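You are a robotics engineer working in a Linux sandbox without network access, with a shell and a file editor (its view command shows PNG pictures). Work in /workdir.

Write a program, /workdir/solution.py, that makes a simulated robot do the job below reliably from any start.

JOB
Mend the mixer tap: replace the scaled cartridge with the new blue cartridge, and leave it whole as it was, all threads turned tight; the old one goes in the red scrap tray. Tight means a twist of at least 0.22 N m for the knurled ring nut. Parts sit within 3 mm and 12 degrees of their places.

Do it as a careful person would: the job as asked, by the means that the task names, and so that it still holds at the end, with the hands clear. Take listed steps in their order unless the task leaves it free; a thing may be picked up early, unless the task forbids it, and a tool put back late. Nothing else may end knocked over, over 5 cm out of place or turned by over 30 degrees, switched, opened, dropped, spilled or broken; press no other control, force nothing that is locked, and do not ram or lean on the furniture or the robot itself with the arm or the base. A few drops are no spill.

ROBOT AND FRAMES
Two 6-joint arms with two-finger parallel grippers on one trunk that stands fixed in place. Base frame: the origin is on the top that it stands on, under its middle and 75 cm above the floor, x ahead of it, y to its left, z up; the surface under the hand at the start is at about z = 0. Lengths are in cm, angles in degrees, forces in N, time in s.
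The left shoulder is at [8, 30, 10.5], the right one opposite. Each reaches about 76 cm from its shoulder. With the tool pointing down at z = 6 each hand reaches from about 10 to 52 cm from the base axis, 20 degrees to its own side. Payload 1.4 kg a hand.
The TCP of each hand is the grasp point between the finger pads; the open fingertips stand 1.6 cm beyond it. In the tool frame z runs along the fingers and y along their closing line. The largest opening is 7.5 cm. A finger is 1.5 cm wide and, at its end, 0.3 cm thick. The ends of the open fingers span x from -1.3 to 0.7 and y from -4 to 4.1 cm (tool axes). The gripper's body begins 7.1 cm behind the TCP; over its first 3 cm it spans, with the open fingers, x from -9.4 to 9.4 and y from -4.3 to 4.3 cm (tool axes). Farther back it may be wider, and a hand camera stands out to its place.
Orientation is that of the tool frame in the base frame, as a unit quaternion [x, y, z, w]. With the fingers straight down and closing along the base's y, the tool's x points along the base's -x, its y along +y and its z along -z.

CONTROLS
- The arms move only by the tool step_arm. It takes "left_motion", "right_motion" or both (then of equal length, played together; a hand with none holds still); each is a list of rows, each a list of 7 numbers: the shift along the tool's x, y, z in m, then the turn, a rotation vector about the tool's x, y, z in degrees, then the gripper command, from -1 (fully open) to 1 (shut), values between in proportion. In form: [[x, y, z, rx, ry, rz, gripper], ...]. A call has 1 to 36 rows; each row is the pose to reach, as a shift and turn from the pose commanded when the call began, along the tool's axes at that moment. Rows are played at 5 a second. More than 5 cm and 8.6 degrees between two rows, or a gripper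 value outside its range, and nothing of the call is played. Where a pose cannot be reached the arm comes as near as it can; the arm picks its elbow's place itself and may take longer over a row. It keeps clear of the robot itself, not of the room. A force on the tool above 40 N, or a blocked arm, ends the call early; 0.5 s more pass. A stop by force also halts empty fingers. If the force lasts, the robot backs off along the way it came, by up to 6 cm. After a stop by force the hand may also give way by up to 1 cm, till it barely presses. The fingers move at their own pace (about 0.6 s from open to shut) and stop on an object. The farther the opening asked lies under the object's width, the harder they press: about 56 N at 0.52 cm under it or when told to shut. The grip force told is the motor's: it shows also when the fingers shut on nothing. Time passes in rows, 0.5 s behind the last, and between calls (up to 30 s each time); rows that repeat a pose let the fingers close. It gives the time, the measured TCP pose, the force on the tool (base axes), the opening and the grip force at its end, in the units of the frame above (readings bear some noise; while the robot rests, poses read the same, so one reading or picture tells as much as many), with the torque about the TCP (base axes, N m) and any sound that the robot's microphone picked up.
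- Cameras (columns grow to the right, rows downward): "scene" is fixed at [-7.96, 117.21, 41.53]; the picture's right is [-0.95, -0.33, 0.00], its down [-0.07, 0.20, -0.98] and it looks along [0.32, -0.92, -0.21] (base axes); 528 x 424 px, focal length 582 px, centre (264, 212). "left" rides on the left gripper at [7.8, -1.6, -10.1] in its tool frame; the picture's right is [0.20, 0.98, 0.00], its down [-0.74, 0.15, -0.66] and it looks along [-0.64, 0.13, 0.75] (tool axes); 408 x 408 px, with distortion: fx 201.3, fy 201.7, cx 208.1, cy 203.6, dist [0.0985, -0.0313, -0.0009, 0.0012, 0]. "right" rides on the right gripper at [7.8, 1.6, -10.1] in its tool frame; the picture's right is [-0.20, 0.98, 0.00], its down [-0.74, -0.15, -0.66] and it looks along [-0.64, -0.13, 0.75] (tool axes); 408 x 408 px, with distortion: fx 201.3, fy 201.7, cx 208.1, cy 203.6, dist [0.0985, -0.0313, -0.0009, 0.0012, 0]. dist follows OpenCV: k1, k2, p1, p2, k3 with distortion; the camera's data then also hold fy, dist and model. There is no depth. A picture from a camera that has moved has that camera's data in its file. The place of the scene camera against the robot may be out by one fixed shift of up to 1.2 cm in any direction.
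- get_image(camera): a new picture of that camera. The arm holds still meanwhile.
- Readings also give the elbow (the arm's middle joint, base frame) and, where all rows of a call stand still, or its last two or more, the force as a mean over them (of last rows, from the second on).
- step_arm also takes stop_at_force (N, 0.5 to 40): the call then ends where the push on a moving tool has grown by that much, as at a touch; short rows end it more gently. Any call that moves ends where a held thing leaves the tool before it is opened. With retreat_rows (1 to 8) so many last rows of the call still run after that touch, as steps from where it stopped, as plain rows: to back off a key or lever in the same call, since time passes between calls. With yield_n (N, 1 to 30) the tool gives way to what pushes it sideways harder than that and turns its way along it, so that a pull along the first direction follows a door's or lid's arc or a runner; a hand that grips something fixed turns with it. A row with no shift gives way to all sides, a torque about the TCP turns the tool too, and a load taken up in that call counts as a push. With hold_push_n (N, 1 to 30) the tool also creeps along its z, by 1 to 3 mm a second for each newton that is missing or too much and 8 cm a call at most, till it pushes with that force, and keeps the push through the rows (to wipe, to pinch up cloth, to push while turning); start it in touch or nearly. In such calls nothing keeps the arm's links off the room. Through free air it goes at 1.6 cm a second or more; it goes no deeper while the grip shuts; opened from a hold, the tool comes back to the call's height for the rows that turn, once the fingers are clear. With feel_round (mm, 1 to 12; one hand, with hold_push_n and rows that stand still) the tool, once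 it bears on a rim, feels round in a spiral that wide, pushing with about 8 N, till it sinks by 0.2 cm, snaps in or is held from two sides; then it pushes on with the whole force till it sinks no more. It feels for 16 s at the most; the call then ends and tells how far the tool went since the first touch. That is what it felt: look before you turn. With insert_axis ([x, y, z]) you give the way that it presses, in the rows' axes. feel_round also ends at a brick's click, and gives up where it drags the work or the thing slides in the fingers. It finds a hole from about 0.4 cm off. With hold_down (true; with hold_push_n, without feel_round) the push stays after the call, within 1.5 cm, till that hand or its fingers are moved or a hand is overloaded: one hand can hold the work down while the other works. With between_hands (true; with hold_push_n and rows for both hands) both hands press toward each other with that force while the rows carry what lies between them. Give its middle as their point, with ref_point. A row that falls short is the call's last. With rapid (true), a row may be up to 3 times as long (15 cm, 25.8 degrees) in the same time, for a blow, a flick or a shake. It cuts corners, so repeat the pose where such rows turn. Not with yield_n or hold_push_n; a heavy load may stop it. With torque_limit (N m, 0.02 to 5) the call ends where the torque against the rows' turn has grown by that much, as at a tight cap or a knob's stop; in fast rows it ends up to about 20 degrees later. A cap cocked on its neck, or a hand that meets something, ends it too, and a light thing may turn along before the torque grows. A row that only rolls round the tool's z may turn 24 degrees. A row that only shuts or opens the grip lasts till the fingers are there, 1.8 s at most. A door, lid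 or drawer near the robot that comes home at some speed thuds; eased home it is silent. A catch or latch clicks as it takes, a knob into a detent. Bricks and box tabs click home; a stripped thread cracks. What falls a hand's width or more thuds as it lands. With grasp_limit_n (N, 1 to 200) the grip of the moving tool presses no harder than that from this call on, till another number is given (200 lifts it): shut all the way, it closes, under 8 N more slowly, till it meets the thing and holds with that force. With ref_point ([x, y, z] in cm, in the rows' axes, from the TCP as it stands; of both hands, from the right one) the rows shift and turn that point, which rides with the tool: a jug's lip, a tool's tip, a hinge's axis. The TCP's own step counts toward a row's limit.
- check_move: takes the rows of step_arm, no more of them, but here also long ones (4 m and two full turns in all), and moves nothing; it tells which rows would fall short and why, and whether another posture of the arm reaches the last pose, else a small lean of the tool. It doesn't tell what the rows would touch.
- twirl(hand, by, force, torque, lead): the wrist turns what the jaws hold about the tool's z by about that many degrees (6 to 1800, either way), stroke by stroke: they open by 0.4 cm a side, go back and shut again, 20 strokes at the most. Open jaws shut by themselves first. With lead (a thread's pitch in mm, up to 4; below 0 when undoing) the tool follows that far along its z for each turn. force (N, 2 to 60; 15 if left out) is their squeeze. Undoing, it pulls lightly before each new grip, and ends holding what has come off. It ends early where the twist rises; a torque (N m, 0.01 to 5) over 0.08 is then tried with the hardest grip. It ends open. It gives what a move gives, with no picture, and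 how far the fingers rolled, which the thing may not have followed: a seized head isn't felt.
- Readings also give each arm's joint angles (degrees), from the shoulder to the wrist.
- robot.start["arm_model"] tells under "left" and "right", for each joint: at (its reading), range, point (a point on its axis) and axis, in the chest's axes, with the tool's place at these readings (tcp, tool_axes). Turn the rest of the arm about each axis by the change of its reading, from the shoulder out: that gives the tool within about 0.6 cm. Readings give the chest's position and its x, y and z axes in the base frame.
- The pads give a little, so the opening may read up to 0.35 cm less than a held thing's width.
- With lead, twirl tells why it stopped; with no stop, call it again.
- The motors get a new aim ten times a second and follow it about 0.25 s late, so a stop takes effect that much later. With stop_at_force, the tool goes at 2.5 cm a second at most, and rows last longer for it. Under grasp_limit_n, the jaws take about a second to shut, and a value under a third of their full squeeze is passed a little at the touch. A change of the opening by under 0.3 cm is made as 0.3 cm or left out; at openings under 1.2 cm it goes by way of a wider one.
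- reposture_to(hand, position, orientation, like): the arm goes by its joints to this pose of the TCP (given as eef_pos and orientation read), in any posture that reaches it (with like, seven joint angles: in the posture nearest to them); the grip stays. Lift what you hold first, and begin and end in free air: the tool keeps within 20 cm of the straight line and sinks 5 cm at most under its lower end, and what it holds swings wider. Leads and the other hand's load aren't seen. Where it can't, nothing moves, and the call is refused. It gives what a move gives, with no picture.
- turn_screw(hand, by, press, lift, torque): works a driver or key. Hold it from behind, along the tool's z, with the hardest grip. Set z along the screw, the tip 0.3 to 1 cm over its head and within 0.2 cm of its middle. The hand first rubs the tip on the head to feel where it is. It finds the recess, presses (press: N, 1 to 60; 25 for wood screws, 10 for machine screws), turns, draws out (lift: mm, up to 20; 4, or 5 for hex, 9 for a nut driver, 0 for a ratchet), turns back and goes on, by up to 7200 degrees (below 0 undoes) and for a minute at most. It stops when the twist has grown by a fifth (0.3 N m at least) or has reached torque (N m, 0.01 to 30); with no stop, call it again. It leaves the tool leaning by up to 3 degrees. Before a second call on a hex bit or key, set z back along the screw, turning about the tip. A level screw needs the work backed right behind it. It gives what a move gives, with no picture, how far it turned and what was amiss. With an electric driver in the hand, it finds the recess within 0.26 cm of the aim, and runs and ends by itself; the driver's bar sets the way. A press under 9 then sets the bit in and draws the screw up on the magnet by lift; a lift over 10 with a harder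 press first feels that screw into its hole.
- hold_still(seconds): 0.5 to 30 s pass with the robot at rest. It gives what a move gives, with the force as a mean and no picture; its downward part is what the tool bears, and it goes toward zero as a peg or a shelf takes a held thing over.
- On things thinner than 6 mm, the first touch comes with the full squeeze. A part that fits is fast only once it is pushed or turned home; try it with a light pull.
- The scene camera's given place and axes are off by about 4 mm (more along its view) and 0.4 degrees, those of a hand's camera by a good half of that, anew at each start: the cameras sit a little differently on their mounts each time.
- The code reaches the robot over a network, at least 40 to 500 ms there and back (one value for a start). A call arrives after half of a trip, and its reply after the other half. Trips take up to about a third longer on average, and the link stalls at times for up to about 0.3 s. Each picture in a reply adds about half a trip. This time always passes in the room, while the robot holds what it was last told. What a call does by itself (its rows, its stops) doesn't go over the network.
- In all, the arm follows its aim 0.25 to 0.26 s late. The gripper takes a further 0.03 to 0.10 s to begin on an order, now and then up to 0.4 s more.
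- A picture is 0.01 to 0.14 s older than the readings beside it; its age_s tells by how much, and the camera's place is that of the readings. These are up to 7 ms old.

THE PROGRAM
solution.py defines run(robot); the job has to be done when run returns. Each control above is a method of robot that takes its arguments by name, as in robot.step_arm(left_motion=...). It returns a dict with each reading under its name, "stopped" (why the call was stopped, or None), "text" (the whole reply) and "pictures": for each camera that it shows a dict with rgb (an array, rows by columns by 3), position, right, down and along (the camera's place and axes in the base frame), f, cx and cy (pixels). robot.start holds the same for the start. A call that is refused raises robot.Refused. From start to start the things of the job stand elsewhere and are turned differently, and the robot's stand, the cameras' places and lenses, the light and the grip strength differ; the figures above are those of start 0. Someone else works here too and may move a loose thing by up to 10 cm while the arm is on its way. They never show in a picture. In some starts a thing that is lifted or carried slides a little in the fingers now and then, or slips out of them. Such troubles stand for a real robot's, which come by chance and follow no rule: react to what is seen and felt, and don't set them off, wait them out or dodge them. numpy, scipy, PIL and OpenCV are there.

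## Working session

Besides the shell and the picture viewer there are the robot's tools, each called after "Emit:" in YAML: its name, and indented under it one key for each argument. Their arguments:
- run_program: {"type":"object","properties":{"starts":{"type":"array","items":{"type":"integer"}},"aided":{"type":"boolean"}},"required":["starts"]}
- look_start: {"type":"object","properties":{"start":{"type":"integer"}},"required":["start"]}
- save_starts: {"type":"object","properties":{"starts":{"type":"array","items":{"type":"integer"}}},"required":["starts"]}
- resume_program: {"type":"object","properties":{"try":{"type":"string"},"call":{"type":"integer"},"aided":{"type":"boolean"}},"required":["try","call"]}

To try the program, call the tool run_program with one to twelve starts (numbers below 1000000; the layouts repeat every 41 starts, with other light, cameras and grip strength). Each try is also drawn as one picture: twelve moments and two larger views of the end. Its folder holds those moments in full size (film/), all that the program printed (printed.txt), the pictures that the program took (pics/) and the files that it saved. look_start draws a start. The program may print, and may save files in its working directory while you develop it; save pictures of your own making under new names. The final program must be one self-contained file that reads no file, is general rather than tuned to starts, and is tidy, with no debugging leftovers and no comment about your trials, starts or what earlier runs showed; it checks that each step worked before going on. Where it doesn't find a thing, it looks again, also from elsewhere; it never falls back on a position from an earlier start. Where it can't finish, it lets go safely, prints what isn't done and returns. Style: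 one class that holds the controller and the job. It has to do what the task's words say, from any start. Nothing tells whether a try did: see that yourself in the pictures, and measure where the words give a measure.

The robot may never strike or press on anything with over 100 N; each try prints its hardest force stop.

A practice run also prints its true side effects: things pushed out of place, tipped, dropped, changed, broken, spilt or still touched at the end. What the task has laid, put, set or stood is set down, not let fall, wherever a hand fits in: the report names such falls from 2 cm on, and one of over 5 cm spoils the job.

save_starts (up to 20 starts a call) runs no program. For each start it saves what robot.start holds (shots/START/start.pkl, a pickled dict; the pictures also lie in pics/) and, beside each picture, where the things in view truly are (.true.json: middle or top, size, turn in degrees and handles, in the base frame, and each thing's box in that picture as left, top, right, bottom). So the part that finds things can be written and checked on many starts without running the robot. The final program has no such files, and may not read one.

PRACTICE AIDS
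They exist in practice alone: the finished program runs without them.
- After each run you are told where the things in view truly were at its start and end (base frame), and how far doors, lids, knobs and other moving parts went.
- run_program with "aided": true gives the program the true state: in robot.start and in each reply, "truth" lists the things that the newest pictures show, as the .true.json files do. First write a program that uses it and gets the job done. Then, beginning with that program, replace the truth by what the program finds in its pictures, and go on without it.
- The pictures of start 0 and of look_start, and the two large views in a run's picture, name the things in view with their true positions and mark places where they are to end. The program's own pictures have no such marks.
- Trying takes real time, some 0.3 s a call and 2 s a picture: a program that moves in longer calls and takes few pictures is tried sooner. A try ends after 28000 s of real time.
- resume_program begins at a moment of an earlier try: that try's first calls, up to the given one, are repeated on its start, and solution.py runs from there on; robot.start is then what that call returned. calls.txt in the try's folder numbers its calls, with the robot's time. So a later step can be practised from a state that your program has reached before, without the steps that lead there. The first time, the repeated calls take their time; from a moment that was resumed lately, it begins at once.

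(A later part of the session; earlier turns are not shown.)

```bash
cd /workdir && cat src/geo.py
```

```text
"""Replaces the cartridge of a mixer tap.

Lengths are in cm and angles in degrees. Poses are 4 x 4 frames. A part's frame has its origin in the
middle of its underside and z up along its axis; the spout, the lever's handle and the key lie toward -y.
"""
from contextlib import suppress
from itertools import product
from types import SimpleNamespace

import cv2
import numpy as np
from scipy.optimize import least_squares
from scipy.spatial.transform import Rotation


def square(half, height):
    """The four edges of a level square."""
    corners = [(-half, -half, height), (half, -half, height), (half, half, height), (-half, half, height)]
    return list(zip(corners, corners[1:] + corners[:1]))


# Edges that show in a picture: rings (radius, height, rounding), walls (radius, low, high), lines and slabs.
# Solids that hide what lies behind them: tubes (inner, outer, low, high) and boxes (x, y and z ranges).
CARTRIDGE = dict(
    rings=[(1.22, 0.05, 0), (1.23, 3.07, 0), (0.83, 5.38, 0.15)],
    walls=[(1.24, 0.4, 3.1), (0.83, 3.1, 5.3)],
    lines=square(0.42, 6.82) + square(0.42, 5.4) + [(a, (*a[:2], 6.82)) for a, _ in square(0.42, 5.4)],
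    tubes=[(0, 1.23, 0, 3.07), (0, 0.81, 0, 5.38)],
    boxes=[(-0.42, 0.42, -0.42, 0.42, 5, 6.82)])
KEY = [((-0.25, -1.6, 2.4), (0.25, -1.6, 2.4)), ((-0.25, -1.25, 2.95), (0.25, -1.25, 2.95))] + [
    edge for x in (-0.25, 0.25) for edge in (((x, -1.6, 2.4), (x, -1.6, 2.95)), ((x, -1.25, 2.95), (x, -1.6, 2.95)))]
SHAPES = {
    'tap': dict(
        slabs=[(-8.5, 8.5, -10, 7, 0.15, 1.1)],
        rings=[(2.71, 1.63, 0), (2.25, 8.55, 0), (1.59, 9.7, 0), (1.26, 9.72, 0), (1.65, 8.55, 0)],
        walls=[(1.65, 8.5, 9.7)],
        tubes=[(0, 2.2, 0, 8.5), (1.3, 1.6, 8.4, 9.7)], boxes=[(-1.2, 1.2, -10.7, -2.3, 3, 7.2)]),
    'old cartridge': CARTRIDGE,
    'new cartridge': dict(CARTRIDGE, lines=CARTRIDGE['lines'] + KEY,
                          boxes=CARTRIDGE['boxes'] + [(-0.24, 0.24, -1.6, 0, 2.4, 2.95)]),
    'nut': dict(
        rings=[(2.0, 0.1, 0), (1.99, 1.29, 0), (0.95, 1.38, 0)], walls=[(2.0, 0, 1.35)],
        tubes=[(1.65, 1.97, 0, 1.3), (0.97, 1.97, 1.0, 1.33)]),
    'dome': dict(
        rings=[(2.31, 0.0, 0), (2.32, 2.21, 0.58), (0.96, 2.3, 0)], walls=[(2.32, 0, 1.6)],
        tubes=[(2.05, 2.29, 0, 1.6), (0.97, 2.1, 1.5, 2.0), (0.97, 1.7, 1.9, 2.18)]),
    'collar': dict(
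        rings=[(1.32, 0.06, 0), (1.32, 0.9, 0), (0.9, 0.87, 0), (0.9, 0.1, 0)], walls=[(1.32, 0, 0.9)],
        tubes=[(0.93, 1.3, 0, 0.87)]),
    'lever': dict(
        rings=[(1.9, 0.1, 0), (1.6, 2.38, 0)], walls=[(1.9, 0, 1.6)],
        lines=[((-1.0, -1.9, 2.2), (-0.8, -7.15, 1.9)), ((1.0, -1.9, 2.2), (0.8, -7.15, 1.9)),
               ((-0.5, -7.55, 1.9), (0.5, -7.55, 1.9))],
        tubes=[(0, 1.88, 0, 1.6), (0, 1.59, 0, 2.38)], boxes=[(-0.75, 0.75, -7.5, 0, 1.7, 1.9)]),
    'plate': dict(slabs=[(-8.5, 8.5, -8.5, 8.5, 0.15, 1.1)]),
    'board': dict(slabs=[(-11, 11, -12, 12, 0.1, 1.1)]),
    'tray': dict(lines=square(7.5, 2.2)),
    'fingers': dict(lines=[
        ((x0, side * (3.75 + y0), z0), (x1, side * (3.75 + y1), z1)) for side in (-1, 1)
        for x0, y0, z0, x1, y1, z1 in ((0.47, 0.03, 1.56, -0.77, -0.03, 1.34), (-0.77, -0.03, 1.34, -5.36, 0.26, -3.6),
                                       (0.56, 0.32, 1.26, 0.54, 0.77, -1.2), (0.54, 0.77, -1.2, 0.53, 1.79, -3.59))]),
}
# The dome's wall mirrors what it stands on: its lower edge fades, and the rim of its shoulder shows instead.
SHAPES['standing dome'] = dict(SHAPES['dome'], rings=[(2.3, 1.8, 0), (2.3, 2.21, 0.58), (0.93, 2.3, 0)], walls=[])
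SHAPES['inverted dome'] = dict(rings=[(2.3, 0, 0), (2.1, 0, 0), (0.96, 2.2, 0)], tubes=[(2.13, 2.28, 0, 1.6)])
SHAPES['inverted nut'] = dict(SHAPES['nut'], rings=SHAPES['nut']['rings'] + [(1.68, 0, 0), (0.95, 1.1, 0)])
SHAPES['inverted lever'] = dict(SHAPES['lever'], rings=[(1.9, 0, 0)], lines=square(0.45, 0) + [
    ((*a[:2], 1.65), (*b[:2], 1.65)) for a, b in SHAPES['lever']['lines']])
SHAPES['lying nut'], SHAPES['lying new cartridge'] = SHAPES['inverted nut'], CARTRIDGE

# Flat things by their size and by their tint: ranges of log(red / blue) and log(red / green).
SLABS = {'plate': ((17, 17), (-0.7, -0.18), (-0.45, -0.12)),
         'board': ((22, 24), (0.28, 0.75), (0.06, 0.35)),
         'tray': ((15, 15), (0.6, 3.0), (0.55, 3.0))}

DOWN = np.diag([-1.0, 1.0, -1.0])
UP = np.array([0.0, 0.0, 1.0])


def turn(vector):
    """Rotation matrix of a rotation vector."""
    return cv2.Rodrigues(np.radians(np.asarray(vector, float)))[0]


def frame(place=(0, 0, 0), axes=np.eye(3)):
    result = np.eye(4)
    result[:3, :3], result[:3, 3] = axes, place
    return result


def upright(place, yaw=0.0):
    return frame(place, turn(UP * yaw))


def raised(pose, height, yaw=0.0):
    """The pose moved along and turned about its own z."""
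    return pose @ upright(UP * height, yaw)


def nudge(step):
    """Frame of a shift and a rotation vector."""
    return frame(step[:3], turn(step[3:]))


def step_of(move):
    return np.r_[move[:3, 3], Rotation.from_matrix(move[:3, :3]).as_rotvec(degrees=True)]


def inv(pose):
    return frame(-pose[:3, :3].T @ pose[:3, 3], pose[:3, :3].T)


def carry(pose, points):
    """Points that are given in a pose's frame, in the frame that the pose is given in."""
    return np.asarray(points, float) @ pose[:3, :3].T + pose[:3, 3]


def yaw_of(pose):
    return np.degrees(np.arctan2(pose[1, 0] - pose[0, 1], pose[0, 0] + pose[1, 1]))


def tilt_of(pose):
    return np.degrees(np.arccos(np.clip(pose[2, 2], -1, 1)))


def bearing_of(vector):
    return np.degrees(np.arctan2(vector[1], vector[0]))


def wrap(angle):
    return (angle + 180.0) % 360.0 - 180.0


def norm(vector):
    return float(np.linalg.norm(vector))


def forward(model, joints):
    """The tool's pose at these joint angles, and its Jacobian."""
    axes, shift, lines = np.eye(3), np.zeros(3), []
    for axis, point, angle in zip(model.axis, model.point, joints - model.at):
        at = axes @ point + shift
        lines.append((axes @ axis, at))
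        axes = axes @ turn(axis * angle)
        shift = at - axes @ point
    pose = frame(shift, axes) @ model.tool
    spins, points = np.moveaxis(np.array(lines), 1, 0)
    return pose, np.vstack([np.cross(spins, pose[:3, 3] - points).T, spins.T])


def solve(model, pose):
    """Joint angles that give this pose of the tool, or None."""
    joints = model.at.copy()
    bearing = bearing_of(pose[:3, 3] - model.point[0])
    joints[0] += bearing * model.axis[0, 2]
    joints[5] += wrap(yaw_of(pose[:3, :3] @ DOWN) - bearing) * model.axis[5, 2]
    for _ in range(25):
        now, jacobian = forward(model, joints)
        error = np.r_[pose[:3, 3] - now[:3, 3], cv2.Rodrigues(pose[:3, :3] @ now[:3, :3].T)[0].ravel()]
        if np.abs(error).max() < 3e-4:
            return joints
        change = np.degrees(np.linalg.solve(jacobian.T @ jacobian + 1e-6 * np.eye(6), jacobian.T @ error))
        joints += change * min(1.0, 25 / np.abs(change).max())
    return None


def project(pic, points):
    """Pixels of points that are given in the base frame."""
    local = carry(inv(pic.pose), points)
    depth = np.maximum(local[..., 2], 0.5)
    x, y = local[..., 0] / depth, local[..., 1] / depth
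    spread = np.minimum(x * x + y * y, 2.2)
    k1, k2, p1, p2, k3 = pic.dist
    gain = 1 + spread * (k1 + spread * (k2 + spread * k3))
    return np.stack([x * gain + 2 * p1 * x * y + p2 * (spread + 2 * x * x),
                     y * gain + 2 * p2 * x * y + p1 * (spread + 2 * y * y)], -1) * pic.focal + pic.centre


def sample(image, pixels):
    grid = np.float32(pixels if pixels.ndim == 3 else pixels[:, None])
    values = cv2.remap(image, grid, None, cv2.INTER_LINEAR, borderMode=cv2.BORDER_REPLICATE)
    return values if pixels.ndim == 3 else values[:, 0]


def tint(pic, points):
    """Log of red over blue and of red over green at these points; the gripper's body gives the grey."""
    grey = pic.rgb[-63:-8, 130:290].mean((0, 1))
    colour = np.log((sample(cv2.GaussianBlur(pic.rgb, (0, 0), 1.0), project(pic, points)) + 2) / (grey + 2))
    return colour[..., 0] - colour[..., 2], colour[..., 0] - colour[..., 1]


def outline(shape, eye):
    """Points on a shape's edges as they are seen from eye, and the tangents there."""
    found = []
    bearing, distance = np.arctan2(eye[1], eye[0]), np.hypot(eye[0], eye[1])
    for radius, height, rounding in shape.get('rings', ()):
        theta = np.linspace(0, 2 * np.pi, int(16 + 18 * radius), endpoint=False)
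        radial = np.c_[np.cos(theta), np.sin(theta), 0 * theta]
        points, keep = radial * (radius - rounding) + UP * (height - rounding), theta >= 0
        if rounding:
            across, above = ((eye - points) * radial).sum(1), eye[2] - points[:, 2]
            slope = np.arctan2(above, across) - np.arccos(np.minimum(rounding / np.hypot(above, across), 1))
            points = points + rounding * (radial * np.cos(slope)[:, None] + UP * np.sin(slope)[:, None])
            keep = slope > 0
        found.append((points[keep], np.cross(UP, radial)[keep]))
    for radius, low, high in shape.get('walls', ()):
        heights = np.arange(low + 0.15, high - 0.1, 0.2)[:, None]
        for side in (-1, 1) if distance > radius else ():
            theta = bearing + side * np.arccos(radius / distance)
            found.append((radius * np.array([np.cos(theta), np.sin(theta), 0]) + UP * heights, UP + 0 * heights))
    lines = list(shape.get('lines', ()))
    for x0, x1, y0, y1, low, high in shape.get('slabs', ()):
        corners = np.array([[x0, y0], [x1, y0], [x1, y1], [x0, y1]])
        for a, b in zip(corners, np.roll(corners, -1, 0)):
            height = low if (eye[:2] - a) @ [b[1] - a[1], a[0] - b[0]] > 0 else high
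            lines.append(((*a, height), (*b, height)))
    for a, b in np.array(lines, float):
        length = norm(b - a)
        share = np.linspace(0, 1, int(min(length / 0.2, 8 + 2 * length)) + 3)[1:-1, None]
        found.append((a + share * (b - a), (b - a) / length + 0 * share))
    return [np.concatenate(column) for column in zip(*found)]


def inside(shape, points, margin):
    """Which points lie in the shape's solids, grown by margin."""
    x, y, z = np.moveaxis(points, -1, 0)
    radius, hit = np.hypot(x, y), np.zeros(x.shape, bool)

    def between(low, values, high):
        return (values > low - margin) & (values < high + margin)

    for inner, outer, low, high in shape.get('tubes', ()):
        hit |= between(inner or -np.inf, radius, outer) & between(low, z, high)
    for x0, x1, y0, y1, low, high in shape.get('boxes', ()):
        hit |= between(x0, x, x1) & between(y0, y, y1) & between(low, z, high)
    return hit


def in_gripper(points, opening, margin):
    """Which points, given in the tool's frame, lie in a finger or in the gripper's body, grown by margin."""
    x, y, z = np.moveaxis(points, -1, 0)
    back, out = 1.56 - z, np.abs(y) - opening / 2
    finger = ((back > -margin) & (out > -margin) & (out < 0.3 + margin + 0.2 * back + 0.25 * np.maximum(back - 2.7, 0))
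              & (x < 0.55 + margin) & (x > -0.6 - margin - 0.95 * np.minimum(back, 6)))
    return finger & (back < 9) | (z < -5.5) & (x < 1.2) & (x > -9.4) & (np.abs(y) < 8)


def visible(pic, points, own=(), others=()):
    """Which points are in the picture and hidden neither by the gripper nor by a (name, pose) pair."""
    toward = pic.pose[:3, 3] - points
    distance = np.linalg.norm(toward, axis=1)[:, None]
    toward = toward / distance
    pixels = project(pic, points)
    clear = (pixels > 4).all(1) & (pixels < np.array(pic.rgb.shape[1::-1]) - 5).all(1)
    near = pic.pose[:3, 3] - np.minimum(np.arange(6, 17, 0.25), distance)[..., None] * toward[:, None]
    clear &= ~in_gripper(carry(inv(pic.tool), near), pic.opening, 0.12).any(1)
    if own or others:
        rays = points[:, None] + np.r_[np.arange(0.1, 3, 0.1), np.arange(3, 22, 0.35)][:, None] * toward[:, None]
        for group, margin in ((own, -0.03), (others, 0.15)):
            for name, pose in group:
                clear &= ~inside(SHAPES[name], carry(inv(pose), rays), margin).any(1)
    return clear


def seen_edges(pic, stack, pose, others=()):
    """Visible edge points and their tangents, in the pose's frame, of shapes stacked as {name: height}."""
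    own = [(name, raised(pose, height)) for name, height in stack.items()]
    found = []
    for (name, at), height in zip(own, stack.values()):
        points, tangents = outline(SHAPES[name], carry(inv(at), pic.pose[:3, 3]))
        keep = visible(pic, carry(at, points), own, others) | (name == 'fingers')
        found.append((points[keep] + UP * height, tangents[keep]))
    return [np.concatenate(column) for column in zip(*found)]


def pixels_and_normals(pic, pose, points, tangents):
    """Where edge points lie in a picture, and the directions across the edges there."""
    pixels = project(pic, carry(pose, points))
    along = project(pic, carry(pose, points + 0.01 * tangents)) - pixels
    return pixels, along @ [[0, 1], [-1, 0]] / (np.linalg.norm(along, axis=1)[:, None] + 1e-9)


def nearest_edges(pic, pixels, normals, reach):
    """How far along each normal the likeliest edge lies, and how clear it is, from 0 to 1."""
    offsets = np.arange(-2 * np.ceil(reach) - 4, 2 * np.ceil(reach) + 5) / 2
    across, along = pixels[:, None] + offsets[:, None] * normals[:, None], (normals @ [[0, 1], [-1, 0]])[:, None]
    colour = sum(sample(pic.rgb, across + k * along) for k in (-1.2, 0, 1.2)) / 3
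    slope = np.linalg.norm(colour[:, 3:] - colour[:, :-3], axis=2)
    before, peak, after = slope[:, :-2], slope[:, 1:-1], slope[:, 2:]
    offsets = (offsets[4:-1] + offsets[1:-4]) / 2
    strength = peak / (3 * np.sqrt((colour[:, 4:-1] + colour[:, 1:-4]).mean(2) / 2 + 8))
    clarity = np.where((peak >= before) & (peak > after), strength ** 2 / (strength ** 2 + 0.25), 0)
    nearness = np.exp(-0.5 * (offsets / (0.6 * reach)) ** 2)
    best = np.arange(len(pixels)), (clarity * np.sqrt(strength) * nearness).argmax(1)
    refined = offsets + np.clip(0.25 * (before - after) / np.minimum(before - 2 * peak + after, -1e-4), -0.5, 0.5)
    return refined[best], clarity[best]


def edge_maps(rgb):
    """How clear an edge each pixel has across each of eight directions."""
    tone = cv2.GaussianBlur(np.sqrt(rgb + 8), (0, 0), 0.8)
    dx, dy = cv2.Sobel(tone, -1, 1, 0) / 8, cv2.Sobel(tone, -1, 0, 1) / 8
    xx, xy, yy = (dx * dx).sum(2), (dx * dy).sum(2), (dy * dy).sum(2)
    maps = []
    for theta in np.arange(8) * np.pi / 8:
        power = np.float32(xx * np.cos(theta) ** 2 + xy * np.sin(2 * theta) + yy * np.sin(theta) ** 2)
        clarity = power ** 2 / (xx + yy + 0.12) ** 2
        maps.append(clarity - 0.7 * cv2.blur(clarity, (9, 9)))
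    return np.array(maps)


def best_shift(pic, pixels, normals, reach):
    """The shift of an outline, up to reach pixels, that lays it best on the picture's edges, and its score."""
    steps = np.arange(-reach, reach + 1)
    kinds = np.round(np.arctan2(normals[:, 1], normals[:, 0]) * 8 / np.pi).astype(int) % 8
    columns, rows = (np.clip(np.round(pixels[:, k, None]).astype(int) + steps, 0, pic.rgb.shape[1 - k] - 1)
                     for k in (0, 1))
    scores = pic.edges[kinds[:, None, None], rows[:, :, None], columns[:, None, :]].mean(0)
    scores *= 1 - 0.1 * (steps[:, None] ** 2 + steps ** 2) / (reach + 1) ** 2
    row, column = np.unravel_index(scores.argmax(), scores.shape)
    return np.array([steps[column], steps[row]]), float(scores.max())


def match(pic, stack, guess, spread, centre=np.eye(4), others=(), search=0, reaches=(3, 2, 1.5, 1.5)):
    """Fits the pose of a stack of shapes to a picture, starting from a guess with the given spread.

    The spread holds for shifts along and turns about the axes of centre, a frame within the stack.
    Gives the pose, the share of its edges that the picture bears out, by how many edge points the picture
    speaks for it rather than against it (the weakest direction counts most), and the fit's information matrix.
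    """
    prior = np.diag(np.asarray(spread, float) ** -2)
    state, pose = np.zeros(6), guess
    for stage, reach in enumerate((1.5,) * bool(search) + tuple(reaches)):
        points, tangents = seen_edges(pic, stack, pose, others)
        if len(points) < 12:
            return SimpleNamespace(pose=guess, support=0.0, score=0.0, information=prior)
        pixels, normals = pixels_and_normals(pic, pose, points, tangents)
        if search and not stage:
            gaps, clarity = normals @ best_shift(pic, pixels, normals, search)[0], np.ones(len(points))
        else:
            gaps, clarity = nearest_edges(pic, pixels, normals, reach)
        moved = [project(pic, carry(pose @ centre @ nudge(step) @ inv(centre), points)) for step in 0.01 * np.eye(6)]
        slopes = np.array([((there - pixels) * normals).sum(1) for there in moved]).T / 0.01
        noise, change = max(0.3, reach / 5), np.zeros(6)
        for softness in (8, 4, 2, 1.5, 1.5, 1.5):
            weights = clarity / (1 + ((gaps - slopes @ change) / (noise * softness)) ** 2) ** 2 / (6 * noise ** 2)
            if search and not stage:
                weights = clarity
            information = slopes.T * weights @ slopes + prior
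            change = np.linalg.solve(information, slopes.T * weights @ gaps - prior @ state)
        state += change
        pose = guess @ centre @ nudge(state) @ inv(centre)
    gaps = gaps - slopes @ change
    evidence = np.linalg.eigvalsh(normals.T * (clarity * np.exp(-0.5 * gaps ** 2) - 0.4) @ normals)
    return SimpleNamespace(pose=pose, support=float(np.mean((np.abs(gaps) < 0.75) & (clarity > 0.3))),
                           score=float(evidence @ [1.5, 0.5]), information=information)


def match_all(pics, stack, pose, centre, others):
    """Fits one pose to several pictures. Gives it, and the fit to each picture."""
    for _ in range(3):
        fits = [match(pic, stack, pose, (0.3, 0.3, 0.3, 2, 2, 2), centre, others, 4) for pic in pics]
        good = [fit for fit in fits if fit.support > 0.45]
        if len(good) < 2:
            break
        weights = [np.linalg.inv(np.linalg.inv(fit.information) + np.diag([0.08] * 3 + [0.5] * 3) ** 2) for fit in good]
        pulls = [weight @ step_of(inv(pose @ centre) @ fit.pose @ centre) for weight, fit in zip(weights, good)]
        pose = pose @ centre @ nudge(np.linalg.solve(sum(weights), sum(pulls))) @ inv(centre)
    return pose, fits


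def find_slab(pic, name, others=()):
    """Looks for a flat thing by its tint and size. Gives its middle as a pose, and a score up to 1."""
    size, warm_range, red_range = SLABS[name]
    cell = 0.75
    grid = np.stack(np.meshgrid(np.arange(0, 53, cell), np.arange(-55, 72, cell), [1.1], indexing='ij'), -1)[:, :, 0]
    warm, red = tint(pic, grid)
    like = (warm > warm_range[0]) & (warm < warm_range[1]) & (red > red_range[0]) & (red < red_range[1])
    known = visible(pic, grid.reshape(-1, 3), others=others).reshape(like.shape)
    votes = np.float32(np.where(like, 1, -1) * known)
    offsets = np.stack(np.meshgrid(*[np.arange(-26, 27) * cell] * 2, indexing='ij'), -1)
    best = (-1.0, None)
    for yaw in range(-180, 0, 3):
        beyond = (np.abs(offsets @ turn(UP * yaw)[:2, :2]) - np.array(size) / 2).max(-1)
        inner, band = beyond < 0, (beyond >= 0) & (beyond < 2)
        kernel = np.float32(inner / inner.sum() - band / band.sum())
        scores = cv2.filter2D(votes, -1, kernel, borderType=cv2.BORDER_CONSTANT) / 2
        if scores.max() > best[0]:
            best = float(scores.max()), upright(grid.reshape(-1, 3)[scores.argmax()] * [1, 1, 0], yaw)
    return best[1], best[0]


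def odd_spots(pic, height, others, contrast):
    """Places at this height where the picture stands out from its wider surroundings, the clearest first."""
    tone = np.uint8(np.sqrt(cv2.GaussianBlur(pic.rgb, (0, 0), 1.0) + 8) * 15)
    oddness = cv2.GaussianBlur(np.linalg.norm(np.float32(tone) - cv2.medianBlur(tone, 45), axis=2), (0, 0), 3.0)
    grid = np.stack(np.meshgrid(np.arange(-6.0, 56), np.arange(-44.0, 76), [height]), -1).reshape(-1, 3)
    grid = grid[np.linalg.norm(grid - pic.pose[:3, 3], axis=1) < 46]
    grid = grid[visible(pic, grid, others=others)]
    values, spots = sample(oddness, project(pic, grid)) if len(grid) else np.zeros(0), []
    for index in np.argsort(-values)[:(values > contrast).sum()]:
        if all(norm(grid[index] - spot) > 3.2 for spot in spots):
            spots.append(grid[index])
    return spots


def key_turn(pic, pose):
    """By how much the new cartridge is turned from this pose, going by its pale key. None if the key does not show."""
    key = np.array([(x, y, z) for x in (-0.16, 0, 0.16) for y, z in ((-1.6, 2.55), (-1.6, 2.8), (-1.45, 2.95))])
    yaws = np.arange(-180, 180, 2)
    points = np.concatenate([carry(raised(pose, 0, yaw), key) for yaw in yaws])
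    shown = visible(pic, points, [('old cartridge', pose)]).reshape(len(yaws), -1)
    paleness = np.log(sample(pic.rgb, project(pic, points)).min(1) + 8).reshape(shown.shape)
    contrast = paleness - np.maximum(np.roll(paleness, 12, 0), np.roll(paleness, -12, 0))
    scores = (contrast * shown).mean(1)
    return yaws[scores.argmax()] if scores.max() > 0.28 else None
```

```bash
cd /workdir && for r in runs/038_start*; do echo "=== $r"; grep -E '^(TROUBLE|DROP|examined|clearest|=====|GRASP)' $r/log.txt | cut -c1-190; cat $r/printed.txt | tail -2 | cut -c1-300; done | head -330
```

```text
=== runs/038_start257
examined new cartridge [35.24 38.    4.99] tilt 0.12 yaw 6.11 score 121.16
GRASP lever [  0.03  -0.1    1.85   0.     0.   105.  ]
===== 1 remove ['lever'] call 46 cpu 35.07
DROP lever [25.35, 42.13, 19.16]
TROUBLE the lever slipped out of the fingers ['remove', 'put_by', 'free_spot', 'view', 'travel', 'play', 'lose_hold']
examined lever [22.05 49.49  2.94] tilt 91.27 yaw -157.30 score 70.63
clearest 4.39 [23.39 47.04  1.33] -61.28 [  0.1  -0.    3.6   0.    0.  180. ]
clearest 6.80 [31.96 45.    1.58] -60.00 [   0.07   -3.3     3.13    0.33   76.46 -162.82]
TROUBLE a place is out of reach ['remove', 'put_by', 'lean_over', 'touch_down', 'sink', 'glide', 'line', 'leaned']
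clearest 23.22 [ 5.98 63.    0.48] 18.00 [ 0.51  0.    1.9   0.   36.    0.  ]
examined lever [ 3.66 58.98  2.46] tilt 3.86 yaw -97.03 score 87.45
TROUBLE the lever has moved ['remove', 'put_by', 'turn_up', 'sight']
examined lever [ 3.72 58.96  2.42] tilt 3.59 yaw -97.15 score 87.59
clearest 3.58 [ 6.48 58.62  1.07] -97.15 [   0.04    0.09    1.85   -0.     -0.   -114.  ]
GRASP lever [   0.02    0.05    1.85    3.57    2.32 -113.96]
clearest 51.76 [18.71 50.96  1.58] -97.29 [  -0.01    0.04    1.86    4.73    3.21 -113.91]
GRASP lever [  0.03  -0.1    1.85   0.     0.   105.  ]
===== 2 remove ['lever'] call 194 cpu 103.15
DROP lever [25.63, 42.39, 19.42]
TROUBLE the lever slipped out of the fingers ['remove', 'put_by', 'free_spot', 'view', 'travel', 'play', 'lose_hold']
examined lever [22.81 24.73  1.98] tilt 156.97 yaw -57.09 score 106.61
clearest 70.29 [25.44 25.69  0.21] 20.19 [ -0.5    0.     2.89   0.   -24.     0.  ]
clearest 3.12 [29.36 43.5   1.58] -15.00 [ -0.37   0.06   3.43  -0.31 -24.1    0.31]
examined lever [26.78 43.55  2.7 ] tilt 178.12 yaw 131.34 score 133.26
clearest 3.71 [29.53 43.01  1.43] 78.83 [ -0.04   0.09   2.6    0.     0.   -66.  ]
GRASP lever [ -0.06  -0.13  -0.22 150.14  97.5   -2.52]
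clearest 8.13 [26.04 48.07  1.58] 102.00 [ 0.51  0.    2.65  0.   36.    0.  ]
GRASP lever [  0.51  -0.    -0.27 171.14   0.03  55.63]
examined lever [22.65 48.29  3.35] tilt 88.20 yaw -88.30 score 75.45
clearest 2.07 [25.41 48.65  1.73] 7.28 [-0.1  0.   3.6  0.   0.   0. ]
clearest 0.73 [27.82 45.87  1.58] -9.00 [-0.06 -3.26  3.11 50.03  0.08 -0.13]
examined lever [24.14 43.43  3.04] tilt 4.19 yaw -82.62 score 69.59
GRASP lever [  0.03  -0.1    1.85   0.     0.   105.  ]
===== 3 remove ['lever'] call 391 cpu 227.76
DROP lever [34.43, 27.95, 18.22]
TROUBLE the lever slipped out of the fingers ['remove', 'put_by', 'free_spot', 'view', 'travel', 'play', 'lose_hold']
examined lever [15.56 24.42  1.34] tilt 177.59 yaw 105.16 score 91.44
clearest 14.40 [15.72 27.21  0.25] 176.56 [ -0.02   0.11   2.66 -10.68   8.65 101.58]
GRASP lever [  -0.06   -0.06   -0.28  107.61 -132.44    7.69]
TROUBLE something is in the way of the fingers at the lever ['remove', 'put_by', 'gather', 'pick_up', 'grasp', 'come_to']
examined lever [12.96 27.71  1.67] tilt 178.78 yaw 45.18 score 38.73
examined lever [15.55 24.29  1.45] tilt 179.37 yaw -123.14 score 111.69
clearest 26.37 [15.76 27.08  0.24] 175.78 [  -0.13   -0.29    2.67   23.82   15.47 -112.08]
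GRASP lever [  -0.14    0.28   -0.3   -86.71 -133.25  -17.52]
TROUBLE something is in the way of the fingers at the lever ['remove', 'put_by', 'gather', 'pick_up', 'grasp', 'come_to']
TROUBLE a place is out of reach ['back_off', 'glide', 'line', 'leaned']
TROUBLE a place is out of reach ['back_off', 'glide', 'line', 'leaned']
TROUBLE a place is out of reach ['back_off', 'glide', 'line', 'leaned']
[None, (None, 128), (None, 178), (RuntimeError('a place is out of reach'), 93)]
=== runs/038_start259
examined new cartridge [40.87 32.93  4.35] tilt 0.10 yaw 3.70 score 115.18
GRASP lever [-0.05 -0.2   1.86  3.93 -5.12 74.93]
===== 1 remove ['lever'] call 44 cpu 23.27
DROP lever [29.82, 37.72, 19.76]
TROUBLE the lever slipped out of the fingers ['remove', 'put_by', 'free_spot', 'view', 'travel', 'play', 'lose_hold']
examined lever [36.48 29.03  2.29] tilt 177.39 yaw -15.77 score 113.55
clearest 18.83 [37.35 31.69  0.39] 72.00 [  0.1  -0.    2.9   0.    0.  180. ]
clearest 5.35 [32.42 35.62  1.14] 102.00 [  0.12   0.01   2.86   0.18   0.1  179.73]
examined lever [33.05 32.85  2.18] tilt 179.47 yaw 61.26 score 114.27
clearest 3.68 [32.37 35.57  0.98] -165.97 [  0.04  -0.09   2.6    0.     0.   114.  ]
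GRASP lever [  0.05   0.09  -0.22 -97.87 150.71  -0.7 ]
examined lever [32.98 32.8   2.22] tilt 179.61 yaw -10.72 score 112.27
TROUBLE the lever has moved ['remove', 'put_by', 'gather', 'pick_up', 'grasp', 'come_to', 'sight']
examined lever [33.07 32.83  2.09] tilt 179.07 yaw 21.85 score 115.15
clearest 4.11 [32.37 35.54  0.9 ] -165.52 [   0.04    0.09    2.6    -0.     -0.   -114.  ]
GRASP lever [  0.06  -0.09  -0.22  97.59 150.28   0.71]
clearest 12.15 [31.69 38.35  1.14] 90.00 [ 0.51  0.    2.65  0.   36.    0.  ]
GRASP lever [   0.51    0.01   -0.27 -170.97    0.11  -55.59]
examined lever [28.55 39.42  2.41] tilt 89.16 yaw -100.24 score 75.43
clearest 1.33 [31.33 39.21  0.81] -4.20 [-0.1  0.   3.6  0.   0.   0. ]
clearest 0.74 [30.68 40.99  1.14] -21.00 [ 0.   -3.16  3.02 49.98 -0.   -0.08]
examined lever [26.54 39.25  2.38] tilt 4.59 yaw -101.00 score 58.68
GRASP lever [-0.05 -0.2   1.86  3.93 -5.12 74.93]
===== 2 remove ['lever'] call 266 cpu 167.50
DROP lever [32.07, 19.94, 18.19]
TROUBLE the lever slipped out of the fingers ['remove', 'put_by', 'free_spot', 'view', 'travel', 'play', 'lose_hold']
examined lever [37.77 24.15  1.35] tilt 178.01 yaw 73.76 score 65.59
clearest 0.21 [40.47 23.41  0.06] 74.51 [  0.    0.1   2.6  -0.   -0.  -90. ]
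GRASP lever [  0.    -0.14  -0.22 126.27 126.27  -2.17]
clearest 10.75 [32.86 32.83  1.14] 78.00 [ 0.51  0.    2.65  0.   36.    0.  ]
GRASP lever [  0.51  -0.    -0.27 171.08   0.03  55.75]
examined lever [29.96 34.38  2.64] tilt 88.90 yaw -108.14 score 62.14
clearest 1.28 [32.65 33.63  0.87] -15.58 [-0.1  0.   3.6  0.   0.   0. ]
clearest 0.71 [32.42 35.62  1.14] -33.00 [-0.08 -3.26  3.1  50.11 -0.1  -0.1 ]
examined lever [28.   35.15  2.3 ] tilt 3.16 yaw -110.51 score 61.57
GRASP lever [-0.05 -0.2   1.86  3.93 -5.12 74.93]
RuntimeError: the lever slipped out of the fingers

=== runs/038_start260
examined new cartridge [36.08 19.89  4.76] tilt 0.34 yaw -2.98 score 122.43
GRASP lever [-0.   -0.15  1.86  2.36 -2.36 89.98]
===== 1 remove ['lever'] call 46 cpu 22.97
clearest -6.82 [32.98 33.64  1.43] -82.92 [ 0.01 -0.01  1.82  2.82 -2.23 90.54]
DROP lever [26.96, 26.16, 19.65]
TROUBLE the lever slipped out of the fingers ['remove', 'put_by', 'set_down', 'travel', 'play', 'lose_hold']
examined lever [30.1  13.1   2.19] tilt 167.81 yaw -170.10 score 113.37
clearest 2.83 [29.74 15.81  0.88] 97.47 [  0.1  -0.    2.9   0.    0.  180. ]
clearest 5.19 [32.99 30.02  1.43] 90.00 [   0.09    0.      2.71    0.05   -0.17 -179.88]
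examined lever [32.92 27.5   2.5 ] tilt 178.47 yaw -11.13 score 142.91
clearest 3.66 [32.87 30.3   1.3 ] -178.96 [  0.04  -0.09   2.6    0.     0.   114.  ]
GRASP lever [   0.01    0.09   -0.22   97.29 -149.81   -1.08]
clearest 12.40 [27.92 20.26  1.43] -84.00 [ 0.51  0.    2.65  0.   36.    0.  ]
GRASP lever [   0.51    0.     -0.27 -171.19    0.01  -55.59]
examined lever [30.56 19.79  2.91] tilt 91.06 yaw 81.58 score 77.42
clearest 1.62 [27.79 19.79  1.41] 179.98 [  0.1  -0.    3.6   0.    0.  180. ]
clearest 5.25 [32.84 27.2   1.43] -96.00 [  0.22  -3.2    3.06   0.2  -75.94 162.65]
TROUBLE a place is out of reach ['remove', 'put_by', 'lean_over', 'touch_down', 'sink', 'glide', 'line', 'leaned']
clearest 23.05 [32.69 49.42  0.33] -36.00 [ 0.51  0.    1.9   0.   36.    0.  ]
examined lever [29.98 51.37  1.82] tilt 89.90 yaw -132.80 score 84.81
TROUBLE the lever has moved ['remove', 'put_by', 'turn_up', 'sight']
examined lever [29.94 51.37  1.91] tilt 89.99 yaw -131.48 score 96.09
clearest 4.14 [32.22 49.78  0.34] -34.79 [-0.1  0.   3.6  0.   0.   0. ]
clearest 0.61 [32.99 30.02  1.43] -45.00 [-0.09 -3.19  3.04 50.1  -0.03 -0.16]
examined lever [28.54 30.09  2.74] tilt 3.96 yaw -121.52 score 101.94
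GRASP lever [-0.   -0.15  1.86  2.36 -2.36 89.98]
examined lever [23.74 24.53  2.74] tilt 4.02 yaw -107.90 score 78.51
RuntimeError: the lever has moved

=== runs/038_start261
examined new cartridge [37.93 17.95  4.56] tilt 1.12 yaw -3.05 score 98.56
GRASP lever [-0.   -0.2   1.86  4.71 -4.71 89.91]
===== 1 remove ['lever'] call 47 cpu 24.00
clearest -6.91 [33.08 31.47  1.39] -87.41 [-0.01 -0.11  1.85  5.33 -5.06 90.38]
DROP lever [29.82, 25.23, 19.35]
TROUBLE the lever slipped out of the fingers ['remove', 'put_by', 'set_down', 'travel', 'play', 'lose_hold']
examined lever [25.15 25.5   2.56] tilt 4.58 yaw -102.99 score 54.48
GRASP lever [-0.   -0.2   1.86  4.71 -4.71 89.91]
===== 2 remove ['lever'] call 81 cpu 42.74
DROP lever [28.49, 21.8, 19.71]
TROUBLE the lever slipped out of the fingers ['remove', 'put_by', 'free_spot', 'view', 'travel', 'play', 'lose_hold']
examined lever [20.73  9.49  1.22] tilt 91.78 yaw 83.62 score 46.11
examined lever [15.17  9.31  1.29] tilt 178.98 yaw 172.47 score 95.99
clearest 75.72 [17.93  9.74 -0.65] 8.82 [-0.1  0.   2.9  0.   0.   0. ]
clearest 2.52 [31.69 21.67  1.39] 27.00 [-0.03  0.01  3.67 -0.43 -0.17 -0.47]
examined lever [29.17 20.18  2.37] tilt 179.12 yaw 43.72 score 127.59
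clearest 2.70 [31.63 21.54  1.15] 118.98 [ -0.    0.1   2.6   0.    0.  -90. ]
GRASP lever [  0.01  -0.12  -0.22 126.66 126.66  -0.18]
clearest 9.38 [32.42 24.4   1.39] 48.00 [ 0.51  0.    2.65  0.   36.    0.  ]
GRASP lever [  0.51  -0.    -0.27 171.2    0.01  55.51]
examined lever [30.71 27.3   2.71] tilt 88.79 yaw -140.18 score 82.48
clearest 2.10 [32.67 25.32  1.05] -45.39 [-0.1  0.   3.6  0.   0.   0. ]
clearest 0.84 [33.01 30.01  1.39] -45.00 [ 0.05 -3.24  3.1  49.94 -0.21 -0.14]
examined lever [29.04 30.49  2.26] tilt 1.36 yaw -137.34 score 83.78
GRASP lever [-0.   -0.2   1.86  4.71 -4.71 89.91]
===== 3 remove ['lever'] call 289 cpu 223.54
DROP lever [28.34, 23.81, 19.66]
TROUBLE the lever slipped out of the fingers ['remove', 'put_by', 'free_spot', 'view', 'travel', 'play', 'lose_hold']
examined lever [10.6 20.3  1.3] tilt 3.71 yaw 179.39 score 92.82
clearest 2.33 [10.58 17.51 -0.04] 179.39 [-0.04 -0.09  1.85  0.    0.   66.  ]
GRASP lever [-0.07 -0.13  1.84  1.39 -3.66 65.98]
TROUBLE something is in the way of the fingers at the lever ['remove', 'put_by', 'gather', 'pick_up', 'grasp', 'come_to']
examined lever [10.61 20.28  1.23] tilt 3.38 yaw 179.54 score 91.35
clearest 18.08 [10.59 17.49 -0.11] 179.54 [ -0.09   0.2    1.92 -17.88  11.61 112.92]
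GRASP lever [ -0.1    0.15   1.93 -16.79   7.76 112.83]
clearest -6.82 [33.09 31.56  1.39] -109.39 [ -0.06   0.11   1.89 -16.72   7.94 111.85]
[None, (None, 15), (None, 189), (None, 78)]
=== runs/038_start262
examined new cartridge [36.17 15.82  4.48] tilt 0.64 yaw -12.61 score 111.09
GRASP lever [-0.13 -0.22  1.87  4.71 -8.16 59.87]
===== 1 remove ['lever'] call 50 cpu 34.04
DROP lever [26.69, 23.6, 19.77]
TROUBLE the lever slipped out of the fingers ['remove', 'put_by', 'free_spot', 'view', 'travel', 'play', 'lose_hold']
examined lever [18.95 20.78  2.76] tilt 3.89 yaw -119.33 score 65.47
GRASP lever [-0.07 -0.25  1.87  5.89 -7.68 74.84]
===== 2 remove ['lever'] call 110 cpu 188.31
DROP lever [27.11, 21.67, 19.91]
TROUBLE the lever slipped out of the fingers ['remove', 'put_by', 'free_spot', 'view', 'travel', 'play', 'lose_hold']
examined lever [19.64 20.06  2.24] tilt 22.85 yaw -101.26 score 87.80
clearest 14.03 [22.63 19.52  2.2 ] -101.26 [ -0.04   0.21   1.92 -16.01  12.96 101.06]
GRASP lever [ -0.04   0.21   1.92 -16.01  12.96 101.06]
clearest -6.77 [33.19 30.01  1.29] -101.19 [ -0.04   0.23   2.12 -16.46  13.49 100.19]
GRASP lever [-0.07 -0.25  1.87  5.89 -7.68 74.84]
===== 3 remove ['lever'] call 186 cpu 249.34
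DROP lever [27.22, 10.19, 19.62]
TROUBLE the lever slipped out of the fingers ['remove', 'put_by', 'free_spot', 'view', 'travel', 'play', 'lose_hold']
examined lever [24.08  5.26  2.55] tilt 1.60 yaw -74.84 score 89.62
clearest 2.56 [26.77  5.99  1.29] -74.84 [-0.04 -0.09  1.85  0.    0.   66.  ]
GRASP lever [-0.03 -0.11  1.85  1.61 -0.51 66.  ]
clearest -6.73 [33.14 30.01  1.29] -66.69 [ 0.02 -0.03  1.81  1.74 -0.26 66.68]
[None, (None, 41), (None, 55), (None, 47)]
=== runs/038_start263
examined new cartridge [36.7  29.18  4.25] tilt 0.54 yaw 3.51 score 123.86
GRASP lever [-0.05 -0.2   1.86  3.93 -5.12 74.93]
===== 1 remove ['lever'] call 48 cpu 35.25
DROP lever [24.84, 33.78, 19.95]
TROUBLE the lever slipped out of the fingers ['remove', 'put_by', 'free_spot', 'view', 'travel', 'play', 'lose_hold']
examined lever [33.96 17.28  1.25] tilt 87.77 yaw 76.74 score 59.16
clearest 4.65 [31.38 18.28 -0.25] 158.85 [  0.1  -0.    3.6   0.    0.  180. ]
clearest 5.11 [31.68 38.33  1.1 ] 108.00 [  0.05   3.15   3.03   0.83  75.77 163.21]
TROUBLE a place is out of reach ['remove', 'put_by', 'lean_over', 'touch_down', 'sink', 'glide', 'line', 'leaned']
clearest 57.24 [15.27 58.52 -0.  ] 144.00 [ 0.51  0.    1.9   0.   36.    0.  ]
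TROUBLE a place is out of reach ['remove', 'put_by', 'turn_up', 'set_down', 'touch_down', 'sink', 'glide', 'line', 'leaned']
clearest 71.95 [35.34 36.23  1.1 ] 84.00 [ 0.51  0.    1.9   0.   36.    0.  ]
TROUBLE a place is out of reach ['remove', 'put_by', 'turn_up', 'set_down', 'touch_down', 'sink', 'glide', 'line', 'leaned']
clearest 57.40 [15.27 58.52 -0.  ] 144.00 [ 0.51  0.    1.9   0.   36.    0.  ]
TROUBLE a place is out of reach ['remove', 'put_by', 'turn_up', 'set_down', 'touch_down', 'sink', 'glide', 'line', 'leaned']
clearest 57.51 [15.27 58.52 -0.  ] 144.00 [ 0.51  0.    1.9   0.   36.    0.  ]
TROUBLE a place is out of reach ['remove', 'put_by', 'turn_up', 'set_down', 'touch_down', 'sink', 'glide', 'line', 'leaned']
clearest 122.69 [27.84 42.41  1.1 ] 86.05 [ -1.53   0.53   1.28  66.39 -72.16 -78.74]
clearest 7.07 [34.53 39.26  1.1 ] 108.00 [  0.32   3.08   3.18  -2.11  74.81 160.11]
[None, (RuntimeError('a place is out of reach'), 156)]
=== runs/038_start264
examined new cartridge [38.06 23.53  4.39] tilt 0.85 yaw -3.06 score 113.91
GRASP lever [-0.13 -0.22  1.87  4.71 -8.16 59.87]
===== 1 remove ['lever'] call 44 cpu 35.60
DROP lever [31.47, 18.94, 19.16]
TROUBLE the lever slipped out of the fingers ['remove', 'put_by', 'free_spot', 'view', 'travel', 'play', 'lose_hold']
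examined lever [32.32 11.3   2.34] tilt 5.79 yaw -46.38 score 66.65
clearest 14.45 [34.36 13.23  1.18] -46.38 [ 0.04  0.1   1.91 -6.91 10.64 65.75]
GRASP lever [ 0.13  0.11  1.9  -4.2  16.12 66.09]
clearest -6.72 [32.07 37.59  1.13] -55.21 [ 0.11  0.16  1.97 -6.43 14.85 70.98]
GRASP lever [-0.13 -0.22  1.87  4.71 -8.16 59.87]
===== 2 remove ['lever'] call 112 cpu 74.32
DROP lever [30.88, 21.6, 19.57]
TROUBLE the lever slipped out of the fingers ['remove', 'put_by', 'free_spot', 'view', 'travel', 'play', 'lose_hold']
examined lever [32.09 12.23  2.3 ] tilt 178.40 yaw 128.80 score 124.12
clearest 320.83 [33.65  9.91  0.45] -56.05 [ -0.48   0.13   2.89  -3.14 -23.86 -14.78]
TROUBLE the fingers missed the lever ['remove', 'put_by', 'carry_clear', 'take_by_middle', 'take_hold']
examined lever [34.52  7.43  2.12] tilt 172.78 yaw -160.10 score 67.48
clearest 99.42 [33.49 10.01  0.58] 111.76 [  0.3   -0.08   2.97   3.14  23.86 -14.78]
clearest 2.33 [32.85 32.83  1.13] 78.00 [  0.19  -0.06   2.96   3.35  24.12 -14.68]
examined lever [32.98 35.46  2.1 ] tilt 177.04 yaw 82.37 score 148.78
clearest 3.24 [32.94 32.66  0.8 ] -0.71 [-0.04 -0.09  2.6   0.    0.   66.  ]
GRASP lever [ -0.08   0.04  -0.22 148.51 -96.44  -0.68]
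clearest 11.92 [26.54 25.64  1.13] -72.00 [ 0.51  0.    2.65  0.   36.    0.  ]
GRASP lever [  0.51  -0.    -0.27 171.18   0.01  55.58]
examined lever [29.75 25.83  2.63] tilt 90.06 yaw 95.45 score 82.30
clearest 1.20 [27.05 25.19  1.11] -166.79 [  0.1  -0.    3.6   0.    0.  180. ]
clearest 6.50 [35.84 33.15  1.13] -84.00 [   0.07   -3.22    3.07    0.05   76.21 -162.99]
TROUBLE a place is out of reach ['remove', 'put_by', 'lean_over', 'touch_down', 'sink', 'glide', 'line', 'leaned']
clearest 127.84 [30.52 52.09  0.03] -30.00 [ 0.51  0.    1.9   0.   36.    0.  ]
examined lever [28.18 53.55  1.58] tilt 89.79 yaw -126.40 score 84.04
TROUBLE the lever has moved ['remove', 'put_by', 'turn_up', 'sight']
examined lever [28.16 53.58  1.52] tilt 90.43 yaw -127.48 score 95.30
clearest 4.59 [30.57 52.21 -0.  ] -29.59 [-0.1  0.   3.6  0.   0.   0. ]
clearest 1.03 [33.   30.01  1.13] -45.00 [-0.15 -3.23  3.08 49.92  0.04  0.13]
examined lever [29.14 30.37  2.23] tilt 2.22 yaw -142.35 score 104.95
GRASP lever [ -0.08  -0.3    1.87   7.85 -10.23  74.71]
===== 3 remove ['lever'] call 416 cpu 236.20
DROP lever [26.7, 30.46, 19.57]
TROUBLE the lever slipped out of the fingers ['remove', 'put_by', 'free_spot', 'view', 'travel', 'play', 'lose_hold']
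examined lever [25.74 29.38  2.42] tilt 2.56 yaw -73.56 score 77.27
[None, (None, 49), (None, 283), (None, 13)]
=== runs/038_start265
examined new cartridge [39.42 34.02  4.36] tilt 1.27 yaw 14.42 score 113.30
GRASP lever [-0.   -0.2   1.86  4.71 -4.71 89.91]
===== 1 remove ['lever'] call 44 cpu 34.61
DROP lever [31.12, 26.88, 19.14]
TROUBLE the lever slipped out of the fingers ['remove', 'put_by', 'free_spot', 'view', 'travel', 'play', 'lose_hold']
examined lever [29.72 24.74  1.39] tilt 2.42 yaw -104.03 score 64.65
clearest 33.24 [32.43 24.07  0.11] -104.03 [-0.04 -0.09  1.85  0.    0.   66.  ]
GRASP lever [-0.06 -0.12  1.85  0.94 -2.38 65.99]
clearest -6.63 [28.15 45.71  1.01] -37.89 [-0.08 -0.06  2.81 -1.51 -3.92 73.24]
GRASP lever [-0.   -0.2   1.86  4.71 -4.71 89.91]
RuntimeError: the lever slipped out of the fingers

=== runs/038_start266
examined new cartridge [39.93 37.03  5.08] tilt 0.39 yaw 3.41 score 120.30
GRASP lever [-0.   -0.1   1.85  0.    0.   90.  ]
===== 1 remove ['lever'] call 44 cpu 22.99
DROP lever [34.05, 34.8, 18.68]
TROUBLE the lever slipped out of the fingers ['remove', 'put_by', 'free_spot', 'view', 'travel', 'play', 'lose_hold']
examined lever [29.06 31.39  2.75] tilt 178.87 yaw 3.67 score 130.51
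clearest 13.95 [29.96 34.05  0.84] 71.32 [-0.1  0.   2.9  0.   0.   0. ]
clearest 2.41 [31.67 38.34  1.71] -27.00 [-0.03 -0.    2.91 -0.12  0.08  0.33]
examined lever [29.1  39.78  2.86] tilt 177.70 yaw -2.53 score 133.76
clearest 1.04 [31.6  38.52  1.57] 63.15 [ -0.04   0.09   2.6    0.     0.   -66.  ]
GRASP lever [ -0.01  -0.13  -0.22 149.03  96.78  -0.01]
clearest 8.48 [26.05 48.07  1.71] 102.00 [ 0.51  0.    2.65  0.   36.    0.  ]
GRASP lever [  0.51  -0.    -0.27 171.07   0.05  55.7 ]
examined lever [22.51 48.47  3.23] tilt 91.81 yaw -91.55 score 99.21
clearest 2.11 [25.28 48.69  1.61] 4.45 [-0.1  0.   3.6  0.   0.   0. ]
clearest 0.63 [29.37 43.5   1.71] -15.00 [-0.1  -3.23  3.08 49.97 -0.27 -0.26]
examined lever [25.43 41.83  3.07] tilt 1.17 yaw -94.88 score 80.04
GRASP lever [-0.   -0.1   1.85  0.    0.   90.  ]
===== 2 remove ['lever'] call 243 cpu 136.68
DROP lever [33.15, 37.25, 18.85]
TROUBLE the lever slipped out of the fingers ['remove', 'put_by', 'free_spot', 'view', 'travel', 'play', 'lose_hold']
examined lever [28.11 29.43  1.89] tilt 90.43 yaw -71.83 score 104.76
clearest 10.80 [30.84 29.96  0.34] 10.82 [-0.1  0.   3.6  0.   0.   0. ]
clearest 0.98 [29.37 43.5   1.71] 75.00 [ -0.11   3.19   3.04 -50.19  -0.08   0.15]
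examined lever [25.47 41.18  3.05] tilt 1.26 yaw -30.75 score 75.73
GRASP lever [-0.   -0.1   1.85  0.    0.   90.  ]
===== 3 remove ['lever'] call 325 cpu 217.42
clearest -7.61 [23.99 50.42  1.71] -41.06 [-0.01 -0.15  1.76  0.18 -0.07 89.65]
DROP lever [29.8, 44.58, 18.95]
TROUBLE the lever slipped out of the fingers ['remove', 'put_by', 'set_down', 'travel', 'play', 'lose_hold']
examined lever [33.02 30.22  2.18] tilt 164.10 yaw 104.04 score 76.62
clearest 99.14 [30.23 30.05  0.21] -176.48 [  0.1  -0.    2.9   0.    0.  180. ]
clearest 5.21 [27.83 45.87  1.71] 126.00 [   0.1    -0.05    4.06    0.22    0.62 -179.93]
examined lever [25.42 44.33  3.01] tilt 175.30 yaw 75.04 score 140.21
clearest 0.10 [27.83 45.77  1.61] 120.92 [ -0.    0.1   2.6   0.    0.  -90. ]
GRASP lever [  0.04  -0.2   -0.21 124.18 124.18  -2.71]
clearest 9.83 [26.05 48.07  1.71] 102.00 [ 0.51  0.    2.65  0.   36.    0.  ]
GRASP lever [   0.51    0.     -0.27 -171.12    0.02  -55.73]
examined lever [22.62 48.28  3.18] tilt 90.91 yaw -92.28 score 91.60
clearest 2.06 [25.38 48.52  1.62] 4.99 [-0.1  0.   3.6  0.   0.   0. ]
clearest 0.61 [29.37 43.5   1.71] -15.00 [-0.08 -3.25  3.1  50.01 -0.42 -0.05]
examined lever [25.26 41.7   3.05] tilt 1.55 yaw -96.91 score 81.79
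[None, (None, 179), (None, 63), (None, 175)]
=== runs/038_start268
examined new cartridge [36.55 35.6   4.59] tilt 0.66 yaw -0.79 score 131.18
GRASP lever [-0.   -0.15  1.86  2.36 -2.36 89.98]
===== 1 remove ['lever'] call 46 cpu 22.32
clearest -7.51 [21.42 50.07  1.42] -38.31 [ 0.02 -0.18  1.86  2.7  -2.49 90.73]
DROP lever [25.31, 43.0, 19.03]
TROUBLE the lever slipped out of the fingers ['remove', 'put_by', 'set_down', 'travel', 'play', 'lose_hold']
examined lever [31.11 37.06  2.32] tilt 88.74 yaw 12.98 score 82.56
clearest 5.36 [30.09 39.63  0.84] 111.53 [  0.1  -0.    3.6   0.    0.  180. ]
clearest 6.76 [31.97 45.    1.42] -60.00 [  0.06  -3.22   3.08   0.48 -75.78 162.84]
TROUBLE a place is out of reach ['remove', 'put_by', 'lean_over', 'touch_down', 'sink', 'glide', 'line', 'leaned']
clearest 21.85 [ 2.85 59.84  0.32] 24.00 [ 0.51  0.    1.9   0.   36.    0.  ]
TROUBLE a place is out of reach ['remove', 'put_by', 'turn_up', 'set_down', 'touch_down', 'sink', 'glide', 'line', 'leaned']
clearest 21.85 [ 2.85 59.84  0.32] 24.00 [ 0.51  0.    1.9   0.   36.    0.  ]
TROUBLE a place is out of reach ['remove', 'put_by', 'turn_up', 'set_down', 'touch_down', 'sink', 'glide', 'line', 'leaned']
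clearest 21.85 [ 2.85 59.84  0.32] 24.00 [ 0.51  0.    1.9   0.   36.    0.  ]
TROUBLE a place is out of reach ['remove', 'put_by', 'turn_up', 'set_down', 'touch_down', 'sink', 'glide', 'line', 'leaned']
clearest 21.85 [ 2.85 59.84  0.32] 24.00 [ 0.51  0.    1.9   0.   36.    0.  ]
TROUBLE a place is out of reach ['remove', 'put_by', 'turn_up', 'set_down', 'touch_down', 'sink', 'glide', 'line', 'leaned']
clearest 6.76 [31.97 45.    1.42] -60.00 [  0.06  -3.22   3.08   0.48 -75.78 162.84]
[None, (RuntimeError('a place is out of reach'), 119)]
=== runs/038_start269
examined new cartridge [37.98 27.32  4.57] tilt 1.03 yaw 11.45 score 96.15
GRASP lever [  0.03  -0.1    1.85   0.     0.   105.  ]
===== 1 remove ['lever'] call 45 cpu 32.99
DROP lever [28.64, 29.35, 19.87]
TROUBLE the lever slipped out of the fingers ['remove', 'put_by', 'free_spot', 'view', 'travel', 'play', 'lose_hold']
examined lever [28.33 16.89  1.04] tilt 89.33 yaw -66.74 score 44.02
examined lever [16.98  7.97  1.77] tilt 107.90 yaw -0.63 score 36.41
```

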